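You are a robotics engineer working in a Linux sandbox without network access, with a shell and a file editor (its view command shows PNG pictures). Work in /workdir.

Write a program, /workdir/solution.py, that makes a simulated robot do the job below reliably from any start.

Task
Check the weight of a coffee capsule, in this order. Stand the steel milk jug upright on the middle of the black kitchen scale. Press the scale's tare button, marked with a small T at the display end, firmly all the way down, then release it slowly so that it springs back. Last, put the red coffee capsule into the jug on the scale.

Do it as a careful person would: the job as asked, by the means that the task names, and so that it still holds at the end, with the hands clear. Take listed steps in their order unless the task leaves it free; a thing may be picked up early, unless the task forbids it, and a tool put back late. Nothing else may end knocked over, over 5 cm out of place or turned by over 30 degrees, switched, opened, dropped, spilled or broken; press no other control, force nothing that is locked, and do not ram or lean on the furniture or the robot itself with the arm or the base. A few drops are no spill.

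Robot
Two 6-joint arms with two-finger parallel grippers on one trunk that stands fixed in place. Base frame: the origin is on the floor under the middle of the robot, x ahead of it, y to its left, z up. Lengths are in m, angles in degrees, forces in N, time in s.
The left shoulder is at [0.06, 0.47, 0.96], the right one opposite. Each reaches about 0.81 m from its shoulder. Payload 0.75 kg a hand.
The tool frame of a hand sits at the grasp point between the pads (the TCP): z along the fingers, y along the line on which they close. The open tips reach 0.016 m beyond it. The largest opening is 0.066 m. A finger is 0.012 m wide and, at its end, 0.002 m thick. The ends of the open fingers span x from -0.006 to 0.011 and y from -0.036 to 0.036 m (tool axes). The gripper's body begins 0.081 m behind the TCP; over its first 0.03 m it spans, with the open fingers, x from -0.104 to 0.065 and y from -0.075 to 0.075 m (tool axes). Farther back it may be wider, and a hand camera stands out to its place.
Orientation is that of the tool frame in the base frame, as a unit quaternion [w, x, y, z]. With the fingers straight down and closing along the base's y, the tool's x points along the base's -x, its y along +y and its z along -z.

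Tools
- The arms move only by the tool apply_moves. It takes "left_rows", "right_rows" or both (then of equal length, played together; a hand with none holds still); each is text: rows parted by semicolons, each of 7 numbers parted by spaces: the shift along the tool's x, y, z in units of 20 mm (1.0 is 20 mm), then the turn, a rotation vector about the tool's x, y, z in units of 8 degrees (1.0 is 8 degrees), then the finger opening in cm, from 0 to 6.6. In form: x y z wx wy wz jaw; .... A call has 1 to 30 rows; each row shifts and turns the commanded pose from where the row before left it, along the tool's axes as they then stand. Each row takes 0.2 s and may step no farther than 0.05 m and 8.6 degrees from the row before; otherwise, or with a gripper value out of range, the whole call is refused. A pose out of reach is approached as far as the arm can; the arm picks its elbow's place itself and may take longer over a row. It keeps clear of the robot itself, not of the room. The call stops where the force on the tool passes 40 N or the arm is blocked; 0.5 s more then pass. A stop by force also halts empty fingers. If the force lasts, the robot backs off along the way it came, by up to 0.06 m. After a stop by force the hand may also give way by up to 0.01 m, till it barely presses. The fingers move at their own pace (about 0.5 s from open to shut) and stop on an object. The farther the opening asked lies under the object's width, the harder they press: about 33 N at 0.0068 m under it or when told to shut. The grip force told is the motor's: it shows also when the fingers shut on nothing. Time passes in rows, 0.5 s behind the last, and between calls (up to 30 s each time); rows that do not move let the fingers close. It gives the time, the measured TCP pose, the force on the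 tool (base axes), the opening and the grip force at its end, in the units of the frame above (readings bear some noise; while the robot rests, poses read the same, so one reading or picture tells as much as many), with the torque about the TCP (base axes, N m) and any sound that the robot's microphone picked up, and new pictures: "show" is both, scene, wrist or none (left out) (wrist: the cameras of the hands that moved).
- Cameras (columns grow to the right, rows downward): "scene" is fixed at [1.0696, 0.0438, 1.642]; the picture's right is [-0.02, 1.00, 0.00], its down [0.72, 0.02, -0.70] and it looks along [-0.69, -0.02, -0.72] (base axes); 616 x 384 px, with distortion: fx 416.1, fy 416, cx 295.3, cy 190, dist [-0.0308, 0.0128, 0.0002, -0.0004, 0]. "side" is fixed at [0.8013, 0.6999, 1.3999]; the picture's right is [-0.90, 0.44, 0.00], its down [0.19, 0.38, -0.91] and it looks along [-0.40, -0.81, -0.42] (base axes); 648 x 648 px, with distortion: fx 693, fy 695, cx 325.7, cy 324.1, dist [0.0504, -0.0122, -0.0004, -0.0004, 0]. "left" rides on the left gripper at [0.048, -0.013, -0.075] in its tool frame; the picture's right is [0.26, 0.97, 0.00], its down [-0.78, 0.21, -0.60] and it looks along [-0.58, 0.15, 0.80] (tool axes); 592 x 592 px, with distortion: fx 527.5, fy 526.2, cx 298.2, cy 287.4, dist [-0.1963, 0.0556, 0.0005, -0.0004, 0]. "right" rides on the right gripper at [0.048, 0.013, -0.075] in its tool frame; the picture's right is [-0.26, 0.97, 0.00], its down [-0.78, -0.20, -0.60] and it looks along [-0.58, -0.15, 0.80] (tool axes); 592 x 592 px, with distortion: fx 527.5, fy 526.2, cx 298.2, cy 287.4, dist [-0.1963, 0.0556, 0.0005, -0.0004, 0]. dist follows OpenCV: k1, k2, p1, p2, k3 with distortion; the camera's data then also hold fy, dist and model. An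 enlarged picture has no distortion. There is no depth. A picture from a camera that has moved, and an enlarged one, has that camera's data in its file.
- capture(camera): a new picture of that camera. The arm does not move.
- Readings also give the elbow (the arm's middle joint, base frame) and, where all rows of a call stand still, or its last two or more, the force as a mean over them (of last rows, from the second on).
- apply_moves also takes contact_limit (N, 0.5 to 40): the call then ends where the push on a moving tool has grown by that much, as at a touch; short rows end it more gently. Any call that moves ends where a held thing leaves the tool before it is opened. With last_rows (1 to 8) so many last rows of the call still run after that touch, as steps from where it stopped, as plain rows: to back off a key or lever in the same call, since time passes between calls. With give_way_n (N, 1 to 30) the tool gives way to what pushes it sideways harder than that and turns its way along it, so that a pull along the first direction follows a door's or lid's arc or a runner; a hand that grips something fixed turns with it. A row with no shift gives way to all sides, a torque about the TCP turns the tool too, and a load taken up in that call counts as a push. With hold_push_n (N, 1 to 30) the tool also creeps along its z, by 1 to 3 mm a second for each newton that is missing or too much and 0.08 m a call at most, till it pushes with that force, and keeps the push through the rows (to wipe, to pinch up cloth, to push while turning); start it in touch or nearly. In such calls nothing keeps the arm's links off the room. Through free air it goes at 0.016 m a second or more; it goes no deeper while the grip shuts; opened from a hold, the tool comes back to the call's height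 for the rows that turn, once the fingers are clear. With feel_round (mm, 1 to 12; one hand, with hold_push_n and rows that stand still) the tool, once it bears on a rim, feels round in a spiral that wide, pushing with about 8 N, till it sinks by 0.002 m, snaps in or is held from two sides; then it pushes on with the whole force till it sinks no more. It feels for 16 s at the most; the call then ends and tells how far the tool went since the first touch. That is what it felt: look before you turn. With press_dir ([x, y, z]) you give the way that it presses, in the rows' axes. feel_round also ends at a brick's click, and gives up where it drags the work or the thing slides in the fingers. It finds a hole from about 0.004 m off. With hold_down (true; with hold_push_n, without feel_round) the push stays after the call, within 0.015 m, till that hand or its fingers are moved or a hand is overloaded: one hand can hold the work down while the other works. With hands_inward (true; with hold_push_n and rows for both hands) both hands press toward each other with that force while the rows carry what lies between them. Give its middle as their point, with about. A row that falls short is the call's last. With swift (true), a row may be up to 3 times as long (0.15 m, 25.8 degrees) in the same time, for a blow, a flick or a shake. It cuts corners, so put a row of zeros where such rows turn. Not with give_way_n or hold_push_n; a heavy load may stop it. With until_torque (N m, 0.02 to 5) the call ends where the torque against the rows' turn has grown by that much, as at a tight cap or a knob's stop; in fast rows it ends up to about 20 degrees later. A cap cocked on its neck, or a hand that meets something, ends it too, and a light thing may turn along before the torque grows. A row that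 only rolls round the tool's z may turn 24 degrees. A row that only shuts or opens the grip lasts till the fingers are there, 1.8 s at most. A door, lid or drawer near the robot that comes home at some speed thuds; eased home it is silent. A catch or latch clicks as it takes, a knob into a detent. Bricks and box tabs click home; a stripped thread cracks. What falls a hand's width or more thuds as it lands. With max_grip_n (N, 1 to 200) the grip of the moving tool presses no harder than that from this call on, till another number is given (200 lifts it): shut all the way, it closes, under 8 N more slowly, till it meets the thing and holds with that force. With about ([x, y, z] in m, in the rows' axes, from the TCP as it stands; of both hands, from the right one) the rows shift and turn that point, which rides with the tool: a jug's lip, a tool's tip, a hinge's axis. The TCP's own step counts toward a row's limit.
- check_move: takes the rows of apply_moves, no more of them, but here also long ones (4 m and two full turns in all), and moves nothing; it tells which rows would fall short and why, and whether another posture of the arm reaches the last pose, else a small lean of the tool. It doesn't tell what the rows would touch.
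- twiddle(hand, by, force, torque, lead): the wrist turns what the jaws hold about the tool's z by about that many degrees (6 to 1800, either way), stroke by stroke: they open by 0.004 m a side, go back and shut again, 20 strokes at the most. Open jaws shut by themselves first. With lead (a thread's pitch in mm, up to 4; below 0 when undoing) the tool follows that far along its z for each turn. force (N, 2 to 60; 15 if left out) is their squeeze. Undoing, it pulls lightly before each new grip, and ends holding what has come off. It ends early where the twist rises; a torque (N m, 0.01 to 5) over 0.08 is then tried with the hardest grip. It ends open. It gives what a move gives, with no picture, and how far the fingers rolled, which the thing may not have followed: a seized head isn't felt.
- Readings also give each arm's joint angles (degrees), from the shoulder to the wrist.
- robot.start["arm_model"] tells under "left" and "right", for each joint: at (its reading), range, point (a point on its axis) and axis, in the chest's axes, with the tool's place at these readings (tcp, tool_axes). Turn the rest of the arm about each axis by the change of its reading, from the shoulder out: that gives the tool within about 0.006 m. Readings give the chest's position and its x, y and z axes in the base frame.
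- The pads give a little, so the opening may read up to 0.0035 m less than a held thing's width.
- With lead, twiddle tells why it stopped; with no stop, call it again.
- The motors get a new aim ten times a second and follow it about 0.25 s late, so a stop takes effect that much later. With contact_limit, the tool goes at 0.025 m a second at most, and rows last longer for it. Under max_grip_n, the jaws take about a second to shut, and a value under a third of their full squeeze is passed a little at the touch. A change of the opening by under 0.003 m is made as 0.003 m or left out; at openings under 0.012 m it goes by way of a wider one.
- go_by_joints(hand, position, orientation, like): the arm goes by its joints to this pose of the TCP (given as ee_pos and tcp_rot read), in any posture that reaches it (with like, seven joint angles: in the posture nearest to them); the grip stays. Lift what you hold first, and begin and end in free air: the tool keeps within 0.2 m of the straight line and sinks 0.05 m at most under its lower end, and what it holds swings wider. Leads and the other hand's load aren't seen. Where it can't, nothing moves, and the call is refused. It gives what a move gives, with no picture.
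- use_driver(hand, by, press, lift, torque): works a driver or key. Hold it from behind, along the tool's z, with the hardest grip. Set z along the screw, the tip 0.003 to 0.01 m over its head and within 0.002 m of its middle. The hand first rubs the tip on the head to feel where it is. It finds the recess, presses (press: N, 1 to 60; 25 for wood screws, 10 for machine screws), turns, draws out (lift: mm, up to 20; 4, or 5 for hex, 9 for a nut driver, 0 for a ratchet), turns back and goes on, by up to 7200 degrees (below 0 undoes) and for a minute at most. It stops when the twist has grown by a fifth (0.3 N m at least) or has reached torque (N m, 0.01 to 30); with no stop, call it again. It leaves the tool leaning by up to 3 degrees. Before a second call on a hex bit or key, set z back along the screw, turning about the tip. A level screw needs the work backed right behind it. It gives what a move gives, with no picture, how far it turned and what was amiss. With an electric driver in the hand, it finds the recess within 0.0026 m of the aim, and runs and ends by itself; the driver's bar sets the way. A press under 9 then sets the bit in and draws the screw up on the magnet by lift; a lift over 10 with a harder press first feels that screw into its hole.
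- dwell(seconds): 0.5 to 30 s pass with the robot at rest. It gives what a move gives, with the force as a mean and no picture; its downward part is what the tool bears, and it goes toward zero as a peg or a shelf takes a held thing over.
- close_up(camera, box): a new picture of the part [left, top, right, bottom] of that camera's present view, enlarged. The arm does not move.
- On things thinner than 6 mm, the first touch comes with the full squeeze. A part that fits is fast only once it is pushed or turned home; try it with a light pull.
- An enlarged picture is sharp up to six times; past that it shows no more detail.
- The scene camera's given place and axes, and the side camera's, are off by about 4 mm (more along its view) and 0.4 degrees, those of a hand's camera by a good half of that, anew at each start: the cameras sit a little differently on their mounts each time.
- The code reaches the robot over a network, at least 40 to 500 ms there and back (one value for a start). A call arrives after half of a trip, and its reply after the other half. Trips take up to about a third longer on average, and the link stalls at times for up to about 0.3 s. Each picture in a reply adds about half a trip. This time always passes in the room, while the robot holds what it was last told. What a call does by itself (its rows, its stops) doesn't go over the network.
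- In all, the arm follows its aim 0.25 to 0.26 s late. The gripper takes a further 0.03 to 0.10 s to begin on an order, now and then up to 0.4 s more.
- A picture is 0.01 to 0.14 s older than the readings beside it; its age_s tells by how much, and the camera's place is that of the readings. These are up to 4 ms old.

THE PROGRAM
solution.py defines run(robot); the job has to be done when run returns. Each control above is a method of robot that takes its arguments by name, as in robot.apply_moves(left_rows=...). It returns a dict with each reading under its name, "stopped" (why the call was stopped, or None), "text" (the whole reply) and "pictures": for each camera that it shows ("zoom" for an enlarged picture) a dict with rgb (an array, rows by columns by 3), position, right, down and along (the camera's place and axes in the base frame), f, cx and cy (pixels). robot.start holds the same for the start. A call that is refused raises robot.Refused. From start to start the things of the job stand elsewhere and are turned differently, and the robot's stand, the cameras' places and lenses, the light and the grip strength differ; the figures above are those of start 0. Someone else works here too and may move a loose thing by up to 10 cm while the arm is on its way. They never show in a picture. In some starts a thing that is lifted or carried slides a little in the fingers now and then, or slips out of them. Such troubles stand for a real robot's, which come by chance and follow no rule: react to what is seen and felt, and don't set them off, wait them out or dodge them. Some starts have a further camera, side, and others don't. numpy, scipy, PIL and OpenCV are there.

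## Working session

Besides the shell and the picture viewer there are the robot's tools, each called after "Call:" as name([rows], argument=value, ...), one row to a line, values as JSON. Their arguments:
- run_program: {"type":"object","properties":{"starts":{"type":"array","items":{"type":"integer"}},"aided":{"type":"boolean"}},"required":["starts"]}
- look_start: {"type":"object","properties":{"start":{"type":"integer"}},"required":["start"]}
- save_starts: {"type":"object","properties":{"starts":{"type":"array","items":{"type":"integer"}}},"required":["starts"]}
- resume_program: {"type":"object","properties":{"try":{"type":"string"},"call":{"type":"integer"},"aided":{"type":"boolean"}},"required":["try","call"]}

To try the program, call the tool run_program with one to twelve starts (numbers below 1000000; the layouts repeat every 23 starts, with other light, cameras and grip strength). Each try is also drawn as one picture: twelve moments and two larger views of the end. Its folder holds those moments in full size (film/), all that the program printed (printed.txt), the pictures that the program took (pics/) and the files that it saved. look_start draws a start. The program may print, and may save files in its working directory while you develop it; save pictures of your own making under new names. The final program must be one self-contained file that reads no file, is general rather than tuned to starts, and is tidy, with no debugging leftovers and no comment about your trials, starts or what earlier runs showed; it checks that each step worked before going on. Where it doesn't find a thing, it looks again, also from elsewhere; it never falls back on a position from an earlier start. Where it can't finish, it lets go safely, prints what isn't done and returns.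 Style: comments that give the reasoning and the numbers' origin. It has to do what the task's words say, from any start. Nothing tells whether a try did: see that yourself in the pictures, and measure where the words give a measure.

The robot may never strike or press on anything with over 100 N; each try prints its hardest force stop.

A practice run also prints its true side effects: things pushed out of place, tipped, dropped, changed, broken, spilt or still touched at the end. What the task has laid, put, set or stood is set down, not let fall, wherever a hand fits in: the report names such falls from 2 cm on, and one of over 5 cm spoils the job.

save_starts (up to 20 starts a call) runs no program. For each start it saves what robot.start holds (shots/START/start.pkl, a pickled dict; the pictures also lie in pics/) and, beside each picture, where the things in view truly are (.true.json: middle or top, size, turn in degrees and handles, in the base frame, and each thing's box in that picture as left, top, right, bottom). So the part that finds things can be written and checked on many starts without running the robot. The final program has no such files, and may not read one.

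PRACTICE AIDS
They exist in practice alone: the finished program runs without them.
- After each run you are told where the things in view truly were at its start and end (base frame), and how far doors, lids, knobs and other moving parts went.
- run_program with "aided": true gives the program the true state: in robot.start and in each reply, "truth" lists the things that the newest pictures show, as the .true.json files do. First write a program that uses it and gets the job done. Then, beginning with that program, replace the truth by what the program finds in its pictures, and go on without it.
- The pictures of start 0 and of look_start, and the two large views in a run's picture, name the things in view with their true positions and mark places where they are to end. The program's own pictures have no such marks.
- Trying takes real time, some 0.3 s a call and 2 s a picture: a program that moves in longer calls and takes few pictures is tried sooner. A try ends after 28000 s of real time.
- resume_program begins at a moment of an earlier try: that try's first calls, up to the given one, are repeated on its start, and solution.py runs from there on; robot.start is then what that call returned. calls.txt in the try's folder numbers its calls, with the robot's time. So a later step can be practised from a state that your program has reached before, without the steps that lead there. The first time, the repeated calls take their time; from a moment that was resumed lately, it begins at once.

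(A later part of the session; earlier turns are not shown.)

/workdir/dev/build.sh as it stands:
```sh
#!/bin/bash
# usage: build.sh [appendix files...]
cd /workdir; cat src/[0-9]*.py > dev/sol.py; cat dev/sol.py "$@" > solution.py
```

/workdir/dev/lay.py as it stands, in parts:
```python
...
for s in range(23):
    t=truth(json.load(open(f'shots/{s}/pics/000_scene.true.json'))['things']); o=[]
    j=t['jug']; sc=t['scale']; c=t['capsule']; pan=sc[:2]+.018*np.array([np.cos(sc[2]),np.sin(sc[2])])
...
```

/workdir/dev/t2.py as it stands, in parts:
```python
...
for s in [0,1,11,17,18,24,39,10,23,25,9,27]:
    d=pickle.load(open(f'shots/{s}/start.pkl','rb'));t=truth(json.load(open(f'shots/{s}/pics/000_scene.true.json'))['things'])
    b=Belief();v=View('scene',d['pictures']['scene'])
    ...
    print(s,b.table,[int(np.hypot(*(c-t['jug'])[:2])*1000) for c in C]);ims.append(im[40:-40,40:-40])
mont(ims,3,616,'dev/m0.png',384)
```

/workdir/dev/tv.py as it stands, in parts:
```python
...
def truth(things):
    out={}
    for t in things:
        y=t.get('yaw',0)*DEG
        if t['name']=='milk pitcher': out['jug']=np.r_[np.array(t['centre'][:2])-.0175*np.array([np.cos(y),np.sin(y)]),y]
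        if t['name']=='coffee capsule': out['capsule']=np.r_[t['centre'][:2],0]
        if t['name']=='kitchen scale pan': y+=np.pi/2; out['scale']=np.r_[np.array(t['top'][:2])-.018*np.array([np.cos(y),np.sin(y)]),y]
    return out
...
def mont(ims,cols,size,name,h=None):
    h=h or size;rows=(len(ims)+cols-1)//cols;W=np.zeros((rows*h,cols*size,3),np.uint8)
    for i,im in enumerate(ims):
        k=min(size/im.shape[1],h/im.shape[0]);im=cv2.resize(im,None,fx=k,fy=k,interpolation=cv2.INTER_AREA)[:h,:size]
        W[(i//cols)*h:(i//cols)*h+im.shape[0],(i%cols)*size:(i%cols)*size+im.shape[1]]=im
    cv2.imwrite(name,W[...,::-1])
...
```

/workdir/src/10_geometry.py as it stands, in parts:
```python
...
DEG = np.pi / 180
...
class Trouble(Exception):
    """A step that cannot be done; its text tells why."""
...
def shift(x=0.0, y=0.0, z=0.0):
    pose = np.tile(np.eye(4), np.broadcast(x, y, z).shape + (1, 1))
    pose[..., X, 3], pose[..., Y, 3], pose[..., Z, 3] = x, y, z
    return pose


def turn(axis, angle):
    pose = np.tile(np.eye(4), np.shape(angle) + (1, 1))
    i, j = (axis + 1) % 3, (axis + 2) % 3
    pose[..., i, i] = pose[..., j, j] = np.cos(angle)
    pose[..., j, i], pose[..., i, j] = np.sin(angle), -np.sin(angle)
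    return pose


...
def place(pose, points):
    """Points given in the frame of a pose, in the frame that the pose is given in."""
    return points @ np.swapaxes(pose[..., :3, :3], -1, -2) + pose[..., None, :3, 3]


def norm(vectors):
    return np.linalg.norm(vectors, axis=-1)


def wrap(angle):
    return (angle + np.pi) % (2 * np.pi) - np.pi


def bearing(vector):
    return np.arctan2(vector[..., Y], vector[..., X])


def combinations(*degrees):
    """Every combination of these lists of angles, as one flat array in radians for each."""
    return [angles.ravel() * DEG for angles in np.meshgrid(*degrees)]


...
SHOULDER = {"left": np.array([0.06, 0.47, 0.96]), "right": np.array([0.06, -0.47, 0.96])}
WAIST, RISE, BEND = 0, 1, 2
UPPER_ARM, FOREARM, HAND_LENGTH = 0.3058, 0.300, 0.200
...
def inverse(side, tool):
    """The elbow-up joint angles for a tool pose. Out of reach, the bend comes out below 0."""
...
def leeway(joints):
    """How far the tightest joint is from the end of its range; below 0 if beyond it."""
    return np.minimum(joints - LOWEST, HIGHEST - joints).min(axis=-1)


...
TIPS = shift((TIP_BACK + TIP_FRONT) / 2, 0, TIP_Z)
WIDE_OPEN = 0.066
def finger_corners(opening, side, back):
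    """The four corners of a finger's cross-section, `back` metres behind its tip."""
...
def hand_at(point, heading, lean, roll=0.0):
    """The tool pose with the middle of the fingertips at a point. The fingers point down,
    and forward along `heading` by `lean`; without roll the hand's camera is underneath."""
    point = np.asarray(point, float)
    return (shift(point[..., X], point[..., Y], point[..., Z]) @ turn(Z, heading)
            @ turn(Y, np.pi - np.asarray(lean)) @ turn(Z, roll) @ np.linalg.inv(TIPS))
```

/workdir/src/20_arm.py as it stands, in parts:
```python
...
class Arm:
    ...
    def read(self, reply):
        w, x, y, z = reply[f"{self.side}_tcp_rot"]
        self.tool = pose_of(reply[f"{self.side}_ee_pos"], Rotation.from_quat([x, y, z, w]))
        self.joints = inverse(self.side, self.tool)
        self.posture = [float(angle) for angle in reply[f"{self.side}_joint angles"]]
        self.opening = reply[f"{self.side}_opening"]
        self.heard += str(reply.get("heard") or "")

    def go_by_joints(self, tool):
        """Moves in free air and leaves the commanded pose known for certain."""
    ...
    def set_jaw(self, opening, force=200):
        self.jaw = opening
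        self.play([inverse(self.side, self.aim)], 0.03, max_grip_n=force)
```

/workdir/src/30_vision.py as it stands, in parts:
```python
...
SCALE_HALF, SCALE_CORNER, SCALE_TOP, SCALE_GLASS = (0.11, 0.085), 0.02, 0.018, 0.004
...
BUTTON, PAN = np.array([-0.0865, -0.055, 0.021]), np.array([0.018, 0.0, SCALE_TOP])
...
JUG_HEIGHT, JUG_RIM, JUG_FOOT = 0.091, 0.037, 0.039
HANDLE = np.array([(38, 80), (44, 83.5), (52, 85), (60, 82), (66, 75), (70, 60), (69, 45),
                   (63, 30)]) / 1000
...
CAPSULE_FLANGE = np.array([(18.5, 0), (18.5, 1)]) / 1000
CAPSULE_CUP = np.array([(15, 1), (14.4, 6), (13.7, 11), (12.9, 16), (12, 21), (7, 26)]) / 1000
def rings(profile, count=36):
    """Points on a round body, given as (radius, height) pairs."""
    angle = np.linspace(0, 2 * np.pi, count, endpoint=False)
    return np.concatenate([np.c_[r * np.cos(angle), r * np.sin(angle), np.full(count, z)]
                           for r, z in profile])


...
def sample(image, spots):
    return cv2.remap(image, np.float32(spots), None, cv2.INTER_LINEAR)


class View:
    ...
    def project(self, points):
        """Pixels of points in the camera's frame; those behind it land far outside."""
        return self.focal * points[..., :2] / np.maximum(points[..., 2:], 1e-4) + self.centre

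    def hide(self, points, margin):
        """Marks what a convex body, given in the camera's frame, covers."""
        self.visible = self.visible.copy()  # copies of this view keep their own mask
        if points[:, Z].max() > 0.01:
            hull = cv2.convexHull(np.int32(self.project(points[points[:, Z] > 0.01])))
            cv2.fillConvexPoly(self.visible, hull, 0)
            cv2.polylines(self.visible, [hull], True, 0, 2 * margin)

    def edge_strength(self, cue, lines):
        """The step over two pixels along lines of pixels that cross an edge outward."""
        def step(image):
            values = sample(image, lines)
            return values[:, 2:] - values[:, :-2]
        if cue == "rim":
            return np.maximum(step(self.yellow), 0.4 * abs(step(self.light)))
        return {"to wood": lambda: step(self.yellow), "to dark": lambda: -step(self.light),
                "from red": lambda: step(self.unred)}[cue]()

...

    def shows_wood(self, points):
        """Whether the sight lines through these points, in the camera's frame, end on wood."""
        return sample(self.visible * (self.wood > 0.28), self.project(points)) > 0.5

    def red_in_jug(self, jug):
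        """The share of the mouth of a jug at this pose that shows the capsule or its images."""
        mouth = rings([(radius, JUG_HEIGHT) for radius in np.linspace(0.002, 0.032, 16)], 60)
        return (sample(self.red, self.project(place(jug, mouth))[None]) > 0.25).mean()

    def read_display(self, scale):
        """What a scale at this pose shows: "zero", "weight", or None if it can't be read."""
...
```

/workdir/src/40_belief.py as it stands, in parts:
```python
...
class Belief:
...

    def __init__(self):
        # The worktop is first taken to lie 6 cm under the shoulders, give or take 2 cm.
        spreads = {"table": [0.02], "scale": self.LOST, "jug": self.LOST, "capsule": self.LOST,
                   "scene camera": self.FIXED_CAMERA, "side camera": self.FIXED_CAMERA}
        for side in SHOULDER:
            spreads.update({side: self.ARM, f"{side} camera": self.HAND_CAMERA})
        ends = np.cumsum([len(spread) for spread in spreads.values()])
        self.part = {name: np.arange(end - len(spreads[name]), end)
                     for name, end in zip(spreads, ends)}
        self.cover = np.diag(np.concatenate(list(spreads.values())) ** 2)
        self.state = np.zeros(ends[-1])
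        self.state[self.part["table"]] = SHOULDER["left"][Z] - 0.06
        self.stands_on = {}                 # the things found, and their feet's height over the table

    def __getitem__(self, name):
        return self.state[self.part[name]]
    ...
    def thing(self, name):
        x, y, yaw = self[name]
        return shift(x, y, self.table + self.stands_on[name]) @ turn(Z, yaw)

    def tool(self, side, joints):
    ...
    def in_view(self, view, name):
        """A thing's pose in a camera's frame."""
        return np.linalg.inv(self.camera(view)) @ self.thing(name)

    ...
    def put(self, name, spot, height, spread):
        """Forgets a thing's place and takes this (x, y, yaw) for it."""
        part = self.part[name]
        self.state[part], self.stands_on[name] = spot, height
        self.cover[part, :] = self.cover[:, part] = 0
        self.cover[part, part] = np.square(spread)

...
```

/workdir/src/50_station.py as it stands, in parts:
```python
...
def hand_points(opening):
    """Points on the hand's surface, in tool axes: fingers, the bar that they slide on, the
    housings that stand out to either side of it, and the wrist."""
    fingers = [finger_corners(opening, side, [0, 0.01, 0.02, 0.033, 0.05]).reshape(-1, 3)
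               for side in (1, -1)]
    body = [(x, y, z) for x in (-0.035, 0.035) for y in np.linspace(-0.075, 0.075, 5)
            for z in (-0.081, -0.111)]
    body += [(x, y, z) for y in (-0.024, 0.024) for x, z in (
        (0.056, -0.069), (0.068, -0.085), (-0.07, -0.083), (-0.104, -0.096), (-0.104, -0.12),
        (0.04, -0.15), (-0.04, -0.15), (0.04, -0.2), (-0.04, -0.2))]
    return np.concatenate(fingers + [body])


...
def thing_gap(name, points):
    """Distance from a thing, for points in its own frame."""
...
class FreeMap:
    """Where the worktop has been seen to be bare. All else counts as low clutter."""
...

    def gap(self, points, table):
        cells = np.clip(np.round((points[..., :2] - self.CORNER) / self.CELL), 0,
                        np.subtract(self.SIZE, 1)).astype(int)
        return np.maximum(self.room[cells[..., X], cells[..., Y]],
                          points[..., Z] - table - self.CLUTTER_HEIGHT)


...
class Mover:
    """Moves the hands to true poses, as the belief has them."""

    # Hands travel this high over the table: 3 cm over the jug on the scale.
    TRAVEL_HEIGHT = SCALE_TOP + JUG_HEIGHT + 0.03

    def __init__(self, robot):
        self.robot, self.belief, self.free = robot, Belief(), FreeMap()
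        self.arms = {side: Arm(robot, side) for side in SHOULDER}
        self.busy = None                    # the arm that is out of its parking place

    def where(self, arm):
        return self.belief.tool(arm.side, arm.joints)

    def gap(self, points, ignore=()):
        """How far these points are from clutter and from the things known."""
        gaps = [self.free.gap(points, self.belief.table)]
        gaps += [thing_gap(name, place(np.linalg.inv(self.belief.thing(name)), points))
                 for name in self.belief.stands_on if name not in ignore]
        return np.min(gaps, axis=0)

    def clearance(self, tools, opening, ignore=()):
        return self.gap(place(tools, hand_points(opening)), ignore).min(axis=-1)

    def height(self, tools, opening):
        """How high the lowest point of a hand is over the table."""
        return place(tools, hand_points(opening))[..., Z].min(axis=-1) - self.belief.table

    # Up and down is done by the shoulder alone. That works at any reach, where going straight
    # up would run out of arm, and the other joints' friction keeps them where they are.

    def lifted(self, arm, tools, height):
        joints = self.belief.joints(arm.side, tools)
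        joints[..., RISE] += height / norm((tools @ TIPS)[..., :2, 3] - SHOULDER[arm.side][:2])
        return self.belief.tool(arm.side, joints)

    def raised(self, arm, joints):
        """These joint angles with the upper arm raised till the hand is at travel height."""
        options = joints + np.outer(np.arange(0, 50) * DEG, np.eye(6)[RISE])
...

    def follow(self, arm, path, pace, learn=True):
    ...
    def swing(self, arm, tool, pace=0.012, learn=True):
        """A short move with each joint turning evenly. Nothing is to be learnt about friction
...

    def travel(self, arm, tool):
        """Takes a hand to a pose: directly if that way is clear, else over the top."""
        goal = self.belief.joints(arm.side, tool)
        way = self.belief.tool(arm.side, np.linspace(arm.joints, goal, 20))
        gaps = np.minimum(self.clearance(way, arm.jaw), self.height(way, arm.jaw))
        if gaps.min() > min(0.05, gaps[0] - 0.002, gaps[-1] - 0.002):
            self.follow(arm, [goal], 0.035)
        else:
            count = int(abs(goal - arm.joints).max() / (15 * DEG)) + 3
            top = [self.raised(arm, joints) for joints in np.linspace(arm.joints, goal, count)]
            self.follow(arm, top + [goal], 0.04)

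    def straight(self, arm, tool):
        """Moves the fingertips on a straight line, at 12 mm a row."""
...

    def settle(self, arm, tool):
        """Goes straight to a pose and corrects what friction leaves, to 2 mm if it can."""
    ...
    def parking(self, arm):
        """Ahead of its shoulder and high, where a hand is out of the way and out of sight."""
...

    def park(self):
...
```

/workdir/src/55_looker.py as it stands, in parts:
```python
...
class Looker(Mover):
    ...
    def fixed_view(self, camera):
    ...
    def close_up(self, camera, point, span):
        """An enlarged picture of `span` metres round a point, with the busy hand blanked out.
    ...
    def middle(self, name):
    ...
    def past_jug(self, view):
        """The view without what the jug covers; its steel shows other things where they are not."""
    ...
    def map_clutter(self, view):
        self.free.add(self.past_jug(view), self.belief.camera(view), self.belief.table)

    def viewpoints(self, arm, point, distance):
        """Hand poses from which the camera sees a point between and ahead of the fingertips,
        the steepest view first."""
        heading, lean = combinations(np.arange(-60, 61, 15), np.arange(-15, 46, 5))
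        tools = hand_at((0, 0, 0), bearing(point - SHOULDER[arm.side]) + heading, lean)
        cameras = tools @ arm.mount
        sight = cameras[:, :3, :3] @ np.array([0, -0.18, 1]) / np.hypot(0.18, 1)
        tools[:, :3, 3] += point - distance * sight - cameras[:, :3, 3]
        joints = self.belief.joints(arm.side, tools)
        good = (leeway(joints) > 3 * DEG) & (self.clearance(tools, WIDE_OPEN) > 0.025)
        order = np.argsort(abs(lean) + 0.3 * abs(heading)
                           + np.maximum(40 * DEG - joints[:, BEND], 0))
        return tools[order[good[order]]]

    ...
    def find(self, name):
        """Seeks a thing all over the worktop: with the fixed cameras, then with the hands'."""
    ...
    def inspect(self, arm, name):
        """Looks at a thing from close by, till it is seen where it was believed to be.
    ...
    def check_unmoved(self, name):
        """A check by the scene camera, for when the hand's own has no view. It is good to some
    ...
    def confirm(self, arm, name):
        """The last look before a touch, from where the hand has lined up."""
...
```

```bash
cd /workdir; python3 - <<'E'
def sub(path, old, new, count=1):
    s=open(path).read(); assert old in s, (path, old); open(path,'w').write(s.replace(old,new,count))
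sub('src/40_belief.py','''        return shift(x, y, self.table + self.stands_on[name]) @ turn(Z, yaw)
''','''        yaw = 0.0 if name == "capsule" else yaw     # it is round
        return shift(x, y, self.table + self.stands_on[name]) @ turn(Z, yaw)
''')
s=open('src/30_vision.py').read()
i=s.index('    def hide(self'); j=s.index('    def edge_strength')
s=s[:i]+'''    def cover(self, points, margin):
        """A mask of what a convex body, given in the camera's frame, covers."""
        mask = np.zeros_like(self.visible)
        if points[:, Z].max() > 0.01:
            hull = cv2.convexHull(np.int32(self.project(points[points[:, Z] > 0.01])))
            cv2.fillConvexPoly(mask, hull, 1)
            cv2.polylines(mask, [hull], True, 1, 2 * margin)
        return mask

    def hide(self, points, margin):
        self.visible = self.visible * (1 - self.cover(points, margin))

'''+s[j:]
i=s.index('    def shows_wood'); j=s.index('    def red_in_jug')
s=s[:i]+s[j:]
open('src/30_vision.py','w').write(s)

s=open('src/50_station.py').read()
s=s.replace('''    fingers = [finger_corners(opening, side, [0, 0.01, 0.02, 0.033, 0.05]).reshape(-1, 3)
               for side in (1, -1)]
    body = [(x, y, z) for x in (-0.035, 0.035) for y in np.linspace(-0.075, 0.075, 5)
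            for z in (-0.081, -0.111)]
''','''    back = np.r_[np.arange(0, 0.033, 0.004), 0.05, 0.07]
    fingers = [finger_corners(opening, side, back).reshape(-1, 3) for side in (1, -1)]
    body = [(x, y, z) for x in (-0.035, 0, 0.035) for y in np.linspace(-0.075, 0.075, 7)
            for z in (-0.081, -0.111)]
''')
i=s.index('    def __init__(self):\n        self.bare'); j=s.index('    def gap(self, points, table)')
s=s[:i]+'''    def __init__(self):
        self.room = np.zeros(self.SIZE)     # the radius of the largest bare disc seen round each cell

    def add(self, view, wood, camera, table):
        """A cell is bare if the sight lines through the space over it all end on `wood`."""
        cells = np.moveaxis(np.indices(self.SIZE), 0, -1) * self.CELL + self.CORNER
        bare = np.ones(self.SIZE, np.uint8)
        for height in table + np.linspace(0, self.CLUTTER_HEIGHT, 3):
            points = place(np.linalg.inv(camera), np.insert(cells, Z, height, axis=-1))
            bare &= sample(view.visible * wood, view.project(points)) > 0.5
        doubt = 0.0 if view.camera in SHOULDER else 0.008       # 0.4 degrees at a metre, and 4 mm
        room = self.CELL * cv2.distanceTransform(bare, cv2.DIST_L2, 5)
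        self.room = np.maximum(self.room, room - doubt)

'''+s[j:]
s=s.replace('''    # Hands travel this high over the table: 3 cm over the jug on the scale.
    TRAVEL_HEIGHT = SCALE_TOP + JUG_HEIGHT + 0.03''','''    # Hands travel this high over the table, so that a held capsule passes 2 cm over the jug.
    TRAVEL_HEIGHT = SCALE_TOP + JUG_HEIGHT + 0.045''')
i=s.index('    def gap(self, points, ignore'); j=s.index('    def height(self')
s=s[:i]+'''    def gap(self, points, ignore=()):
        """How far these points are from clutter and from the things known."""
        gaps = [thing_gap(name, place(np.linalg.inv(self.belief.thing(name)), points))
                for name in self.belief.stands_on if name not in ignore]
        if "clutter" not in ignore:
            gaps.append(self.free.gap(points, self.belief.table))
        return np.min(gaps, axis=0)

    def clearance(self, arm, tools, opening, ignore=()):
        """The least gap of a hand at these poses, and of its forearm, a rod 7 cm thick."""
        waist, rise, bend = np.moveaxis(inverse(arm.side, tools)[..., :3], -1, 0)
        elbow = (shift(*SHOULDER[arm.side]) @ turn(Z, waist) @ turn(Y, -rise) @ shift(UPPER_ARM)
                 @ turn(Y, bend))
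        forearm = place(elbow, np.outer(np.linspace(0, FOREARM, 7), (1, 0, 0)))
        return np.minimum(self.gap(place(tools, hand_points(opening)), ignore).min(axis=-1),
                          self.gap(forearm, ignore).min(axis=-1) - 0.035)

'''+s[j:]
s=s.replace('self.clearance(way, arm.jaw)','self.clearance(arm, way, arm.jaw)')
s=s.replace('''    def travel(self, arm, tool):''','''    def rise(self, arm):
        self.follow(arm, [self.raised(arm, arm.joints)], 0.025)

    def travel(self, arm, tool):''')
open('src/50_station.py','w').write(s)
sub('src/55_looker.py','self.clearance(tools, WIDE_OPEN)','self.clearance(arm, tools, WIDE_OPEN)')
sub('src/55_looker.py','''        self.free.add(self.past_jug(view), self.belief.camera(view), self.belief.table)
''','''        wood = np.float32(view.wood > 0.28)
        if "capsule" in self.belief.stands_on:      # known by its shape, so not clutter
            body = rings(np.r_[CAPSULE_FLANGE, CAPSULE_CUP] + (0.002, 0))
            wood = np.maximum(wood, view.cover(place(self.belief.in_view(view, "capsule"), body), 2))
        self.free.add(self.past_jug(view), wood, self.belief.camera(view), self.belief.table)
''')
E
cat > src/60_planner.py <<'E'


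# ---------------------------------------------------------------- choosing hands and grasps

APPROACH = 0.05                             # hands line up this far back along their fingers
LIFT = 0.05                                 # clears the scale by 3 cm, and is no height to fall from
# The fingers come in about 1.5 cm off each side of the handle, and 1 cm off the capsule's cup.
OPENING = {"jug": 0.036, "capsule": 0.046}


def plain_grasps(name):
    """Hand poses in a thing's frame that come from its +x side, and what each costs.
    Leaning adds reach; past 52 degrees the hand's camera would come down on the worktop."""
    lean = np.arange(4, 53, 4) * DEG
    if name == "capsule":                   # by the cup, with the tips 1 cm up, clear of the flange
        return hand_at((0, 0, 0.015), np.pi, lean) @ shift(z=0.006), lean / (90 * DEG)
    # The top of the handle runs across the pads' whole width, so the jug cannot swing down.
    return hand_at((0.051, 0, 0.068), np.pi, lean), abs(lean - 25 * DEG) / (90 * DEG)


def all_grasps(name):
    ways, costs = plain_grasps(name)
    if name == "capsule":
        headings = turn(Z, np.arange(0, 360, 10) * DEG)
        return (headings[:, None] @ ways).reshape(-1, 4, 4), np.tile(costs, len(headings))
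    # Where the handle points away, the wall is pinched 18 mm deep, clear of handle and spout.
    # The hand leans along the wall, with the covered part of the pads centred on it.
    azimuth, heading, lean = combinations(np.outer((1, -1), np.arange(50, 131, 10)).ravel(),
                                          (90, -90), np.arange(0, 31, 5))
    tips = np.stack(np.broadcast_arrays(JUG_RIM - 0.001, 0.009 * np.tan(lean) * np.sign(heading),
                                        JUG_HEIGHT - 0.018), axis=-1)
    pinches = turn(Z, azimuth) @ hand_at(tips, heading, lean)
    return np.concatenate([ways, pinches]), np.r_[costs, 1 + lean + 0.3 * np.cos(azimuth) ** 2]


class Planner(Looker):
    """Weighs the ways to do a step. A cost of 1 is a slight drawback, 4 a real risk."""

    RELAY_COST, WORST_COST = 2.0, 14.0
    YAWS = np.arange(0, 360, 15) * DEG

    def pan(self):
        return self.belief.thing("scale") @ shift(*PAN)

    def worker(self):
        """The arm that works at the scale: the one whose shoulder is nearer."""
        return min(self.arms.values(), key=lambda arm: norm(self.pan()[:3, 3] - SHOULDER[arm.side]))

    def strain(self, arm, tools):
        """The cost of reaching these poses and of lining up behind them. A stretched arm is
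        less exact and reads much friction, so an elbow bend of 30 degrees costs 1."""
        joints = self.belief.joints(arm.side, np.stack([tools, tools @ shift(z=-APPROACH)]))
        spare = leeway(joints)
        cost = np.maximum(3 - joints[..., BEND] / (15 * DEG), 0) ** 2
        return np.where(spare > 0, cost + np.maximum(1 - spare / (10 * DEG), 0), np.inf).max(axis=0)

    def crowding(self, arm, tools, opening, ignore):
        """The cost of what is near a hand that comes to these poses and leaves them:
        1 for a gap of 1 cm, 4 for a touch."""
        lined_up = tools @ shift(z=-APPROACH)
        stages = np.stack([tools, tools @ shift(z=-APPROACH / 2), lined_up,
                           self.lifted(arm, tools, LIFT), self.lifted(arm, lined_up, LIFT)])
        return np.maximum(2 - self.clearance(arm, stages, opening, ignore).min(axis=0) / 0.01, 0) ** 2

    def pick_costs(self, arm, name, ways):
        tools = self.belief.thing(name) @ ways
        costs = self.strain(arm, tools) + 0.4 * (arm is not self.busy)      # no idle change of arms
        near = np.isfinite(costs)
        if near.any():
            costs[near] += self.crowding(arm, tools[near], OPENING[name], [name])
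        return costs

    def best_carry(self, arm, name, ways, costs, goals, goal_costs):
        """The cheapest pair of a grasp and a place to set the thing down with it."""
        chosen = np.argsort(costs)[:40]
        here = self.belief.thing(name)
        totals = (costs[chosen, None] + goal_costs + self.strain(arm, goals @ ways[chosen, None])
                  + norm(goals[:, :3, 3] - here[:3, 3]) / 0.4
                  + abs(wrap(bearing(goals[:, :3, X]) - bearing(here[:3, X]))) / (600 * DEG))
        way, goal = np.unravel_index(np.argsort(totals, axis=None)[:100], totals.shape)
        grasps = ways[chosen[way]]
        totals = totals[way, goal] + self.crowding(arm, goals[goal] @ grasps, OPENING[name], [name])
        best = totals.argmin()
        return totals[best], arm, grasps[best], goals[goal[best]]

    def pan_goals(self):
        """The jug's poses on the pan. Its handle should not stand in the way to the button."""
        off_button = abs(wrap(self.YAWS - bearing(BUTTON - PAN)))
        return self.pan() @ turn(Z, self.YAWS), np.maximum(1 - off_button / (70 * DEG), 0)

    def relay_goals(self, name):
        """Poses on bare worktop where the working arm can take a thing over, with their costs."""
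        worker, (ways, costs) = self.worker(), plain_grasps(name)
        if name == "jug":
            goals, extra = self.pan_goals()
            costs = costs + (self.strain(worker, goals @ ways[:, None]) + extra).min(axis=1)
        x, y = np.mgrid[0.2:0.75:0.02, -0.5:0.5:0.02].reshape(2, -1)
        spots = shift(x, y, self.belief.table)
        radius = JUG_FOOT if name == "jug" else CAPSULE_FLANGE[0, 0]
        room = self.gap(spots[:, :3, 3], [name]) - radius
        spots, room = spots[room > 0.015], room[room > 0.015]
        goals = spots[:, None] @ turn(Z, self.YAWS)
        onward = np.min([self.strain(worker, goals @ way) + cost
                         for way, cost in zip(ways[::2], costs[::2])], axis=0)
        if name == "capsule":               # it can be taken from any side, however it was put down
            onward[:] = onward.min(axis=1, keepdims=True)
        onward += np.maximum(2.5 - room[:, None] / 0.02, 0) ** 2
        return goals[onward < self.WORST_COST / 2], onward[onward < self.WORST_COST / 2]

    def plan(self, name):
        """The next move of a thing: the arm, the grasp, and the pose to set it down at, which
        is None for the jug's inside. If the working arm cannot well take the thing and bring
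        it there in one go, either arm first puts it where it can."""
        worker, (ways, costs) = self.worker(), all_grasps(name)
        picks = {arm: costs + self.pick_costs(arm, name, ways) for arm in self.arms.values()}
        if name == "jug":
            options = [self.best_carry(worker, name, ways, picks[worker], *self.pan_goals())]
        else:
            options = [(picks[worker].min(), worker, ways[picks[worker].argmin()], None)]
        if options[0][0] > self.RELAY_COST + min(pick.min() for pick in picks.values()):
            goals, onward = self.relay_goals(name)
            options += [self.best_carry(arm, name, ways, pick, goals, onward + self.RELAY_COST)
                        for arm, pick in picks.items() if len(goals) and np.isfinite(pick.min())]
        cost, *move = min(options, key=lambda option: option[0])
        if cost > self.WORST_COST:
            raise Trouble(f"neither hand has a safe way to move the {name}")
        return move

    def plan_press(self, arm):
        """The pose, in the scale's frame, with the shut fingertips' lowest edge on the button."""
        scale = self.belief.thing("scale")
        button = place(scale, BUTTON[None])[0]
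        heading, lean, roll = combinations(np.arange(-45, 46, 15), np.arange(10, 51, 5),
                                           np.arange(-60, 61, 20))
        tools = hand_at(button, bearing(button - SHOULDER[arm.side]) + heading, lean, roll)
        corners = place(tools, np.concatenate([finger_corners(0, side, 0) for side in (1, -1)]))
        lowest = np.exp((button[Z] - corners[..., Z:]) / 0.001)     # those within a millimetre count
        tools[:, :3, 3] += button - (corners * lowest).sum(axis=1) / lowest.sum(axis=1)
        costs = (self.strain(arm, tools) + lean + 0.5 * abs(roll) + 0.2 * abs(heading)
                 + self.crowding(arm, tools, 0.03, ["scale", "clutter"]))
        if costs.min() > self.WORST_COST:
            raise Trouble("the hand has no safe way to the tare button")
        return np.linalg.inv(scale) @ tools[costs.argmin()]

    def plan_drop(self, arm, opening):
        """The pose with the capsule as deep in the jug as the fingers go at this opening.
        They widen too fast to reach the bottom."""
        mouth = self.middle("jug")
        heading, lean = combinations(np.arange(-30, 31, 15), np.arange(0, 66, 5))
        tools = hand_at(mouth, bearing(mouth - SHOULDER[arm.side]) + heading, lean) @ shift(z=0.007)
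        points = place(tools, hand_points(opening)) - mouth
        # All that comes within 6 mm of the wall, or over the handle, stays 4 mm over the rim.
        radius = norm(points[..., :2])
        over_jug = (radius > JUG_RIM - 0.006) & (radius < HANDLE[:, 0].max() + 0.015)
        depth = np.where(over_jug, points[..., Z], np.inf).min(axis=1) - 0.004
        tools[:, Z, 3] -= depth
        costs = self.strain(arm, tools) - depth / 0.02 + 0.2 * abs(heading)
        if costs.min() > self.WORST_COST:
            raise Trouble("the hand cannot reach into the jug")
        return tools[costs.argmin()]
E
cat > src/70_job.py <<'E'


# ---------------------------------------------------------------- the job

class Job(Planner):
    # The squeeze: all there is for the steel jug, little for the thin capsule.
    SQUEEZE = {"jug": 200, "capsule": 8}
    # What the opening reads on the jug's wall or handle, and on the capsule's cup.
    HELD_WIDTH = {"jug": (0.0012, 0.011), "capsule": (0.019, 0.033)}
    # How well a thing's place is known after it has been set down: it may have slid in the grip.
    SET_DOWN = (0.008, 0.008, 10 * DEG)

    def __init__(self, robot):
        super().__init__(robot)
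        self.tared = self.loaded = False

    def holds(self, arm, name):
        least, most = self.HELD_WIDTH[name]
        return arm.jaw == 0 and least < arm.opening < most

    def check_hold(self, arm, name):
        if not self.holds(arm, name):
            raise Trouble(f"the {name} is not in the fingers")

    def let_go(self, arm, name):
        arm.set_jaw(OPENING[name])
        self.straight(arm, self.where(arm) @ shift(z=-APPROACH))

    def grasp(self, arm, name, grasp):
        self.travel(arm, self.belief.thing(name) @ grasp @ shift(z=-APPROACH))
        self.confirm(arm, name)
        arm.set_jaw(OPENING[name])
        self.settle(arm, self.belief.thing(name) @ grasp)
        arm.set_jaw(0, self.SQUEEZE[name])
        if not self.holds(arm, name):
            self.let_go(arm, name)
            self.belief.put(name, self.belief[name], self.belief.stands_on[name], self.SET_DOWN)
            raise Trouble(f"the fingers missed the {name}")

    def carry_level(self, arm, grasp, goal):
        """Takes the jug to over `goal`, upright and low. The wrist goes straight, which keeps
        it in reach, while the hand turns the way that its roll joint allows."""
        start = self.where(arm) @ np.linalg.inv(grasp)
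        start = shift(*start[:2, 3], goal[Z, 3]) @ turn(Z, bearing(start[:3, X]))
        wrists = np.array([start, goal]) @ grasp @ shift(z=-HAND_LENGTH)
        waist = bearing(wrists[:, :3, 3] - SHOULDER[arm.side])
        yaw = np.diff(waist + wrap(bearing(-wrists[:, :3, X]) - waist))[0]
        count = int(max(abs(yaw) / (6 * DEG), norm(goal[:3, 3] - start[:3, 3]) / 0.02)) + 2
        path = turn(Z, np.linspace(0, yaw, count)) @ wrists[0]
        path[:, :3, 3] = np.linspace(*wrists[:, :3, 3], count)
        height = self.belief.table + LIFT - goal[Z, 3]
        tools = self.lifted(arm, path @ shift(z=HAND_LENGTH), height)
        self.follow(arm, self.belief.joints(arm.side, tools), 0.03)

    def set_down(self, arm, name, grasp, goal):
        """Brings a held thing to stand at `goal`; the fingers still hold it."""
        tool = goal @ grasp
        if name == "jug":
            self.carry_level(arm, grasp, goal)
        else:
            self.travel(arm, self.lifted(arm, tool, LIFT))
        self.check_hold(arm, name)
        self.swing(arm, self.lifted(arm, tool, 0.015))
        # Aiming 5 mm too low makes sure of the touch; the soft arm presses with some 4 N.
        self.swing(arm, self.lifted(arm, tool, -0.005), 0.004, learn=False)
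        height = SCALE_TOP if goal[Z, 3] > self.belief.table + SCALE_TOP / 2 else 0.0
        self.belief.put(name, [*goal[:2, 3], bearing(goal[:3, X])], height, self.SET_DOWN)
        if height:
            self.check_unmoved("scale")

    def put_into_jug(self, arm):
        opening = arm.opening + 0.008       # the pads give by up to 3.5 mm; the rest frees it
        tool = self.plan_drop(arm, opening)
        self.rise(arm)
        self.travel(arm, self.lifted(arm, tool, 0.06))
        self.check_unmoved("jug")
        self.swing(arm, self.lifted(arm, tool, 0.035))
        self.check_hold(arm, "capsule")
        self.settle(arm, tool)
        arm.set_jaw(opening)
        self.rise(arm)

    def move(self, name):
        """Moves a thing one stage on. What has become of it, the next step's looks will tell."""
        self.park()
        self.free = FreeMap()
        for camera in self.fixed_views:
            self.map_clutter(self.fixed_view(camera))
        arm = self.plan(name)[0]
        if arm is self.worker():
            self.inspect(arm, "scale" if name == "jug" else "jug")
            if name == "capsule" and not self.jug_centred():
                return
        self.inspect(arm, name)
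        best_arm, grasp, goal = self.plan(name)
        if best_arm is not arm:
            return
        self.grasp(arm, name, grasp)
        origin = self.belief.thing(name)
        del self.belief.stands_on[name]
        try:
            self.swing(arm, self.lifted(arm, origin @ grasp, LIFT))
            self.check_hold(arm, name)
            if goal is None:
                self.put_into_jug(arm)
            else:
                self.set_down(arm, name, grasp, goal)
                self.let_go(arm, name)
        except Trouble:
            self.belief.stands_on.pop(name, None)
            if self.holds(arm, name):       # where it came from, there is room and the arm reaches
                self.swing(arm, self.lifted(arm, self.where(arm), 0.03))
                self.set_down(arm, name, grasp, origin)
                self.let_go(arm, name)
            raise

    def jug_centred(self):
        """Within 1 cm of the pan's middle; once tared, it is left alone up to 2 cm."""
        off = norm(self.belief.thing("jug")[:3, 3] - self.pan()[:3, 3])
        return self.belief.stands_on["jug"] > 0 and off < (0.02 if self.tared else 0.01)

    def jug_seen_centred(self):
        self.inspect(self.worker(), "jug")
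        self.inspect(self.worker(), "scale")
        return self.jug_centred()

    def tare(self):
        arm = self.worker()
        press = self.plan_press(arm)
        self.travel(arm, self.lifted(arm, self.belief.thing("scale") @ press, LIFT))
        self.confirm(arm, "scale")
        arm.set_jaw(0)
        tool = self.belief.thing("scale") @ press
        self.settle(arm, self.lifted(arm, tool, 0.008))
        # The button goes down by 2 mm. The arm gives about 1.4 mm for each newton, so aiming
        # 15 mm under its top holds it on its stop with 9 N. The release is at 5 mm a second.
        arm.heard = ""
        self.swing(arm, self.lifted(arm, tool, -0.015), 0.002, learn=False)
        self.swing(arm, self.lifted(arm, tool, 0.008), 0.001, learn=False)
        clicked = "click" in arm.heard
        self.rise(arm)
        if not clicked:
            raise Trouble("the tare button did not click")
        if self.read_display(arm) == "weight":
            raise Trouble("the display has not gone to zero")
        self.tared = True

    def capsule_in_jug(self):
        """The jug's inside is grey steel, so red in its mouth is the capsule or its mirror image."""
        def shows(view):
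            return view is not None and view.red_in_jug(self.belief.in_view(view, "jug")) > 0.01
        if shows(self.inspect(self.worker(), "jug")):
            return True
        self.park()
        return any(shows(self.close_up(camera, self.middle("jug"), 0.08))
                   for camera in self.fixed_views)

    def step(self):
        """Does the next thing that is due. Tells whether the job is done."""
        for name in "scale", "jug":
            if name not in self.belief.stands_on:
                self.find(name)
        if "capsule" not in self.belief.stands_on and not self.loaded:
            self.loaded = self.tared and self.capsule_in_jug()
            if not self.loaded:
                self.find("capsule")
        if not self.jug_centred():
            self.tared = self.loaded        # an empty jug that is set anew is tared anew
            self.move("jug")
        elif self.tared and not self.loaded:
            self.move("capsule")
        elif self.jug_seen_centred():
            if self.loaded:
                return True
            self.tare()
        return False

    def back_off(self):
        """Lets go of anything still held, low over the worktop, and lifts the hand clear."""
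        arm = self.busy
        if arm:
            for name in self.HELD_WIDTH:
                if self.holds(arm, name):
                    low = 0.068 if name == "jug" else 0.01      # the tips' height in a grasp
                    drop = (self.where(arm) @ TIPS)[Z, 3] - self.belief.table - low
                    self.swing(arm, self.lifted(arm, self.where(arm), -drop), 0.006, learn=False)
                    self.let_go(arm, name)
            self.rise(arm)

    def not_done(self):
        standing = {"scale", "jug"} <= self.belief.stands_on.keys() and self.jug_centred()
        steps = {"the jug is not on the middle of the scale": standing,
                 "the scale is not tared": self.tared, "the capsule is not in the jug": self.loaded}
        return [text for text, done in steps.items() if not done]

    def work(self):
        for arm in self.arms.values():
            arm.go_by_joints(self.parking(arm))
        # The job takes four to six steps; the rest is for troubles, but not one over and over.
        troubles = []
        for _ in range(25):
            try:
                self.back_off()
                if self.step():
                    break
            except (Trouble, self.robot.Refused) as trouble:
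                print(f"Trouble: {trouble}.")
                troubles.append(str(trouble))
                if troubles.count(str(trouble)) == 4:
                    break


def run(robot):
    job = Job(robot)
    job.work()
    try:
        job.back_off()
        job.park()
    except (Trouble, robot.Refused) as trouble:
        print(f"The hand could not be parked: {trouble}.")
    missing = job.not_done()
    print("Not done: " + "; ".join(missing) + "." if missing else "Done.")
E
cat > dev/p1.py <<'E'
from tv import *
class R:
    Refused=ValueError
    def __init__(s,d): s.start=d
ims=[]
for s in (eval(sys.argv[1]) if len(sys.argv)>1 else range(23)):
    d=pickle.load(open(f'shots/{s}/start.pkl','rb'));t=truth(json.load(open(f'shots/{s}/pics/000_scene.true.json'))['things'])
    j=Job(R(d));b=j.belief;b.state[0]=.9
    for n in('scale','jug','capsule'): b.put(n,t[n],0,[.003,.003,.02])
    for v in j.fixed_views.values(): j.map_clutter(v)
    im=np.dstack([np.uint8(np.clip(j.free.room/.08,0,1)*200+55*(j.free.room>0))]*3).copy()
    px=lambda p:tuple(int(a) for a in ((np.array(p[:2])-j.free.CORNER)/j.free.CELL)[::-1])
    o=[];t0=time.time()
    def desc(arm,tool):
        q=b.joints(arm.side,tool);return 'lean%.0f bend%.0f roll%.0f gap%.0f'%(np.arccos(-tool[2,2])/DEG,q[2]/DEG,q[5]/DEG,1000*j.clearance(arm,tool,OPENING[n],[n]))
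    for n in('jug','capsule'):
        cv2.circle(im,px(b[n]),13 if n=='jug' else 6,(255,0,0),1)
        for k in range(4):
            try: arm,g,goal=j.plan(n)
            except Trouble as e: o.append(str(e));break
            j.busy=arm
            o.append(f"\n   {n} {arm.side} {'rim' if n=='jug' and abs((g@TIPS)[1,3])>.01 else ''} [{desc(arm,b.thing(n)@g)}]")
            if goal is None:
                T=j.plan_drop(arm,.035);o.append(f'-> drop [{desc(arm,T)}] tips z {((T@TIPS)[2,3]-j.middle("jug")[2])*1000:.0f}');break
            h=SCALE_TOP*(goal[2,3]>.91);o.append(f'-> {goal[:2,3]} yaw {bearing(goal[:3,0])/DEG:.0f} [{desc(arm,goal@g)}]')
            b.put(n,[*goal[:2,3],bearing(goal[:3,0])],h,[.003,.003,.02]);cv2.circle(im,px(b[n]),13 if n=='jug' else 6,(0,160,255),2)
            if h:
                T=b.thing('scale')@j.plan_press(arm);q=b.joints(arm.side,T);o.append('press lean%.0f bend%.0f roll%.0f gap%.0f'%(np.arccos(-T[2,2])/DEG,q[2]/DEG,q[5]/DEG,1000*j.clearance(arm,T,0,['scale','clutter'])));break
    print(s,'%.1fs'%(time.time()-t0),*o);ims.append(im[20:,80:420])
mont(ims,5,340,'dev/m0.png',250)
E
dev/build.sh; cd dev; ln -sf ../shots shots 2>/dev/null; cd ..; timeout 500 python3 -u dev/p1.py
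```

```text
0 1.0s 
   jug right  [lean40 bend69 roll-99 gap43] -> [0.46 0.06] yaw -165 [lean40 bend46 roll61 gap43] 
   jug left  [lean36 bend53 roll-84 gap43] -> [0.67 0.18] yaw 135 [lean36 bend47 roll32 gap61] press lean25 bend48 roll0 gap31 
   capsule left  [lean52 bend33 roll6 gap9] -> drop [lean50 bend48 roll-0 gap-6] tips z -2
1 3.5s 
   jug right  [lean24 bend104 roll15 gap44] -> [0.38 0.02] yaw -165 [lean24 bend56 roll57 gap44] 
   jug left  [lean36 bend50 roll-92 gap43] -> [0.63 0.08] yaw 135 [lean36 bend46 roll17 gap61] press lean30 bend43 roll0 gap27 
   capsule left  [lean52 bend35 roll-22 gap7] -> drop [lean50 bend42 roll-0 gap-6] tips z -2
2 1.2s 
   jug right  [lean24 bend49 roll-103 gap44] -> [ 0.4  -0.02] yaw 180 [lean24 bend56 roll70 gap44] 
   jug left  [lean40 bend53 roll-82 gap43] -> [0.62 0.03] yaw 135 [lean40 bend46 roll12 gap61] press lean40 bend48 roll0 gap34 
   capsule right  [lean48 bend43 roll25 gap13] -> [0.4  0.06] yaw 60 [lean48 bend68 roll-62 gap21] 
   capsule left  [lean4 bend51 roll-0 gap25] -> drop [lean60 bend48 roll-0 gap-2] tips z 2
3 1.4s neither hand has a safe way to move the jug 
   capsule right  [lean32 bend50 roll-60 gap18] -> [ 0.48 -0.08] yaw 30 [lean32 bend46 roll-85 gap19] 
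   capsule left  [lean40 bend38 roll-5 gap17] -> drop [lean45 bend45 roll0 gap-7] tips z -4
4 0.5s 
   jug left  [lean24 bend81 roll-12 gap44] -> [0.59 0.23] yaw 135 [lean24 bend64 roll30 gap62] press lean10 bend61 roll-17 gap23 
   capsule left  [lean28 bend50 roll65 gap11] -> drop [lean25 bend48 roll0 gap-12] tips z -10
5 2.1s 
   jug right  [lean36 bend78 roll65 gap43] -> [0.36 0.16] yaw -120 [lean36 bend47 roll8 gap49] 
   jug left  [lean24 bend59 roll-122 gap51] -> [0.63 0.2 ] yaw 135 [lean24 bend49 roll27 gap62] press lean15 bend51 roll0 gap18 
   capsule left  [lean4 bend51 roll-45 gap20] -> drop [lean35 bend45 roll0 gap-10] tips z -7
6 0.6s 
   jug left rim [lean10 bend54 roll-20 gap50] -> [0.54 0.28] yaw -30 [lean10 bend52 roll13 gap68] press lean10 bend84 roll-17 gap24 
   capsule left  [lean12 bend41 roll38 gap13] -> drop [lean10 bend54 roll-0 gap-15] tips z -18
7 0.6s 
   jug left  [lean32 bend43 roll-28 gap44] -> [0.63 0.12] yaw 135 [lean32 bend48 roll21 gap62] press lean25 bend46 roll0 gap24 
   capsule left  [lean16 bend49 roll-53 gap22] -> drop [lean45 bend44 roll-0 gap-7] tips z -4
8 1.6s 
   jug left  [lean52 bend25 roll77 gap42] -> [0.69 0.18] yaw 120 [lean52 bend50 roll69 gap60] press lean25 bend43 roll0 gap31 
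   capsule left  [lean52 bend32 roll10 gap0] -> drop [lean50 bend43 roll0 gap-6] tips z -2
9 1.0s 
   jug left rim [lean30 bend39 roll-41 gap49] -> [0.49 0.08] yaw 0 [lean30 bend59 roll2 gap67] press lean15 bend56 roll-35 gap21 
   capsule left  [lean36 bend57 roll91 gap12] -> drop [lean25 bend51 roll0 gap-12] tips z -10
10 0.5s 
   jug left  [lean24 bend64 roll-59 gap44] -> [0.56 0.18] yaw 135 [lean24 bend68 roll22 gap62] press lean10 bend59 roll-17 gap18 
   capsule left  [lean40 bend42 roll-48 gap0] -> drop [lean25 bend51 roll0 gap-12] tips z -10
11 1.3s 
   jug left  [lean28 bend45 roll-18 gap44] -> [0.52 0.08] yaw 120 [lean28 bend63 roll31 gap62] press lean15 bend49 roll-17 gap18 
   capsule left  [lean48 bend27 roll-22 gap6] -> drop [lean30 bend48 roll-0 gap-11] tips z -9
12 0.6s 
   jug left  [lean48 bend46 roll-45 gap43] -> [0.69 0.18] yaw 135 [lean48 bend56 roll46 gap61] press lean30 bend49 roll-0 gap39 
   capsule left  [lean32 bend45 roll21 gap43] -> drop [lean55 bend47 roll0 gap-4] tips z -0
13 1.7s 
   jug left rim [lean0 bend62 roll-80 gap51] -> [0.36 0.22] yaw 30 [lean0 bend91 roll-67 gap58] 
   jug left  [lean28 bend67 roll128 gap63] -> [0.63 0.24] yaw 120 [lean28 bend51 roll53 gap62] press lean10 bend54 roll-17 gap26 
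   capsule left  [lean24 bend43 roll-6 gap43] -> drop [lean30 bend46 roll-0 gap-11] tips z -9
14 1.3s 
   jug right rim [lean10 bend63 roll87 gap50] -> [0.34 0.02] yaw 45 [lean10 bend43 roll34 gap50] 
   jug left  [lean40 bend50 roll100 gap57] -> [0.63 0.08] yaw 120 [lean40 bend45 roll43 gap61] press lean30 bend45 roll0 gap28 
   capsule right  [lean44 bend35 roll-26 gap10] -> [0.4  0.06] yaw 0 [lean44 bend69 roll21 gap27] 
   capsule left  [lean4 bend51 roll-0 gap38] -> drop [lean50 bend44 roll-0 gap-6] tips z -2
15 0.4s 
   jug left  [lean52 bend39 roll71 gap42] -> [0.69 0.18] yaw 120 [lean52 bend46 roll67 gap60] press lean30 bend48 roll0 gap39 
   capsule left  [lean44 bend31 roll21 gap10] -> drop [lean55 bend46 roll0 gap-4] tips z -0
16 0.9s 
   jug left rim [lean30 bend36 roll51 gap49] -> [0.55 0.13] yaw -75 [lean30 bend53 roll-5 gap67] press lean10 bend49 roll-33 gap27 
   capsule left  [lean4 bend54 roll-38 gap11] -> drop [lean25 bend44 roll-0 gap-12] tips z -10
17 0.5s neither hand has a safe way to move the jug 
   capsule left  [lean16 bend46 roll-19 gap22] -> drop [lean60 bend41 roll0 gap-2] tips z 2
18 0.8s 
   jug left rim [lean25 bend44 roll19 gap49] -> [0.47 0.18] yaw -75 [lean25 bend78 roll37 gap67] press lean10 bend79 roll-34 gap24 
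   capsule left  [lean4 bend52 roll30 gap10] -> drop [lean10 bend58 roll0 gap-15] tips z -18
19 0.3s 
   jug left  [lean24 bend83 roll-12 gap44] -> [0.5  0.33] yaw 135 [lean24 bend93 roll46 gap62] press lean15 bend76 roll-54 gap20 
   capsule left  [lean20 bend40 roll30 gap28] -> drop [lean0 bend59 roll0 gap-15] tips z -20
20 0.5s 
   jug left  [lean24 bend90 roll76 gap44] -> [0.57 0.23] yaw 105 [lean24 bend55 roll65 gap62] press lean10 bend67 roll-17 gap22 
   capsule left  [lean16 bend48 roll29 gap31] -> drop [lean20 bend48 roll-0 gap-13] tips z -12
21 2.3s 
   jug right  [lean28 bend57 roll-85 gap44] -> [0.38 0.08] yaw -150 [lean28 bend50 roll43 gap44] 
   jug left  [lean32 bend54 roll-101 gap44] -> [0.63 0.09] yaw 135 [lean32 bend43 roll17 gap62] press lean30 bend48 roll0 gap28 
   capsule right  [lean48 bend43 roll-52 gap5] -> [0.4 0.1] yaw 0 [lean48 bend62 roll-3 gap22] 
   capsule left  [lean4 bend56 roll134 gap46] -> drop [lean50 bend46 roll0 gap-6] tips z -2
22 1.2s 
   jug left  [lean28 bend42 roll27 gap44] -> [0.51 0.08] yaw 105 [lean28 bend60 roll50 gap62] press lean15 bend51 roll-35 gap28 
   capsule left  [lean48 bend30 roll-24 gap6] -> drop [lean25 bend45 roll-0 gap-12] tips z -10
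```

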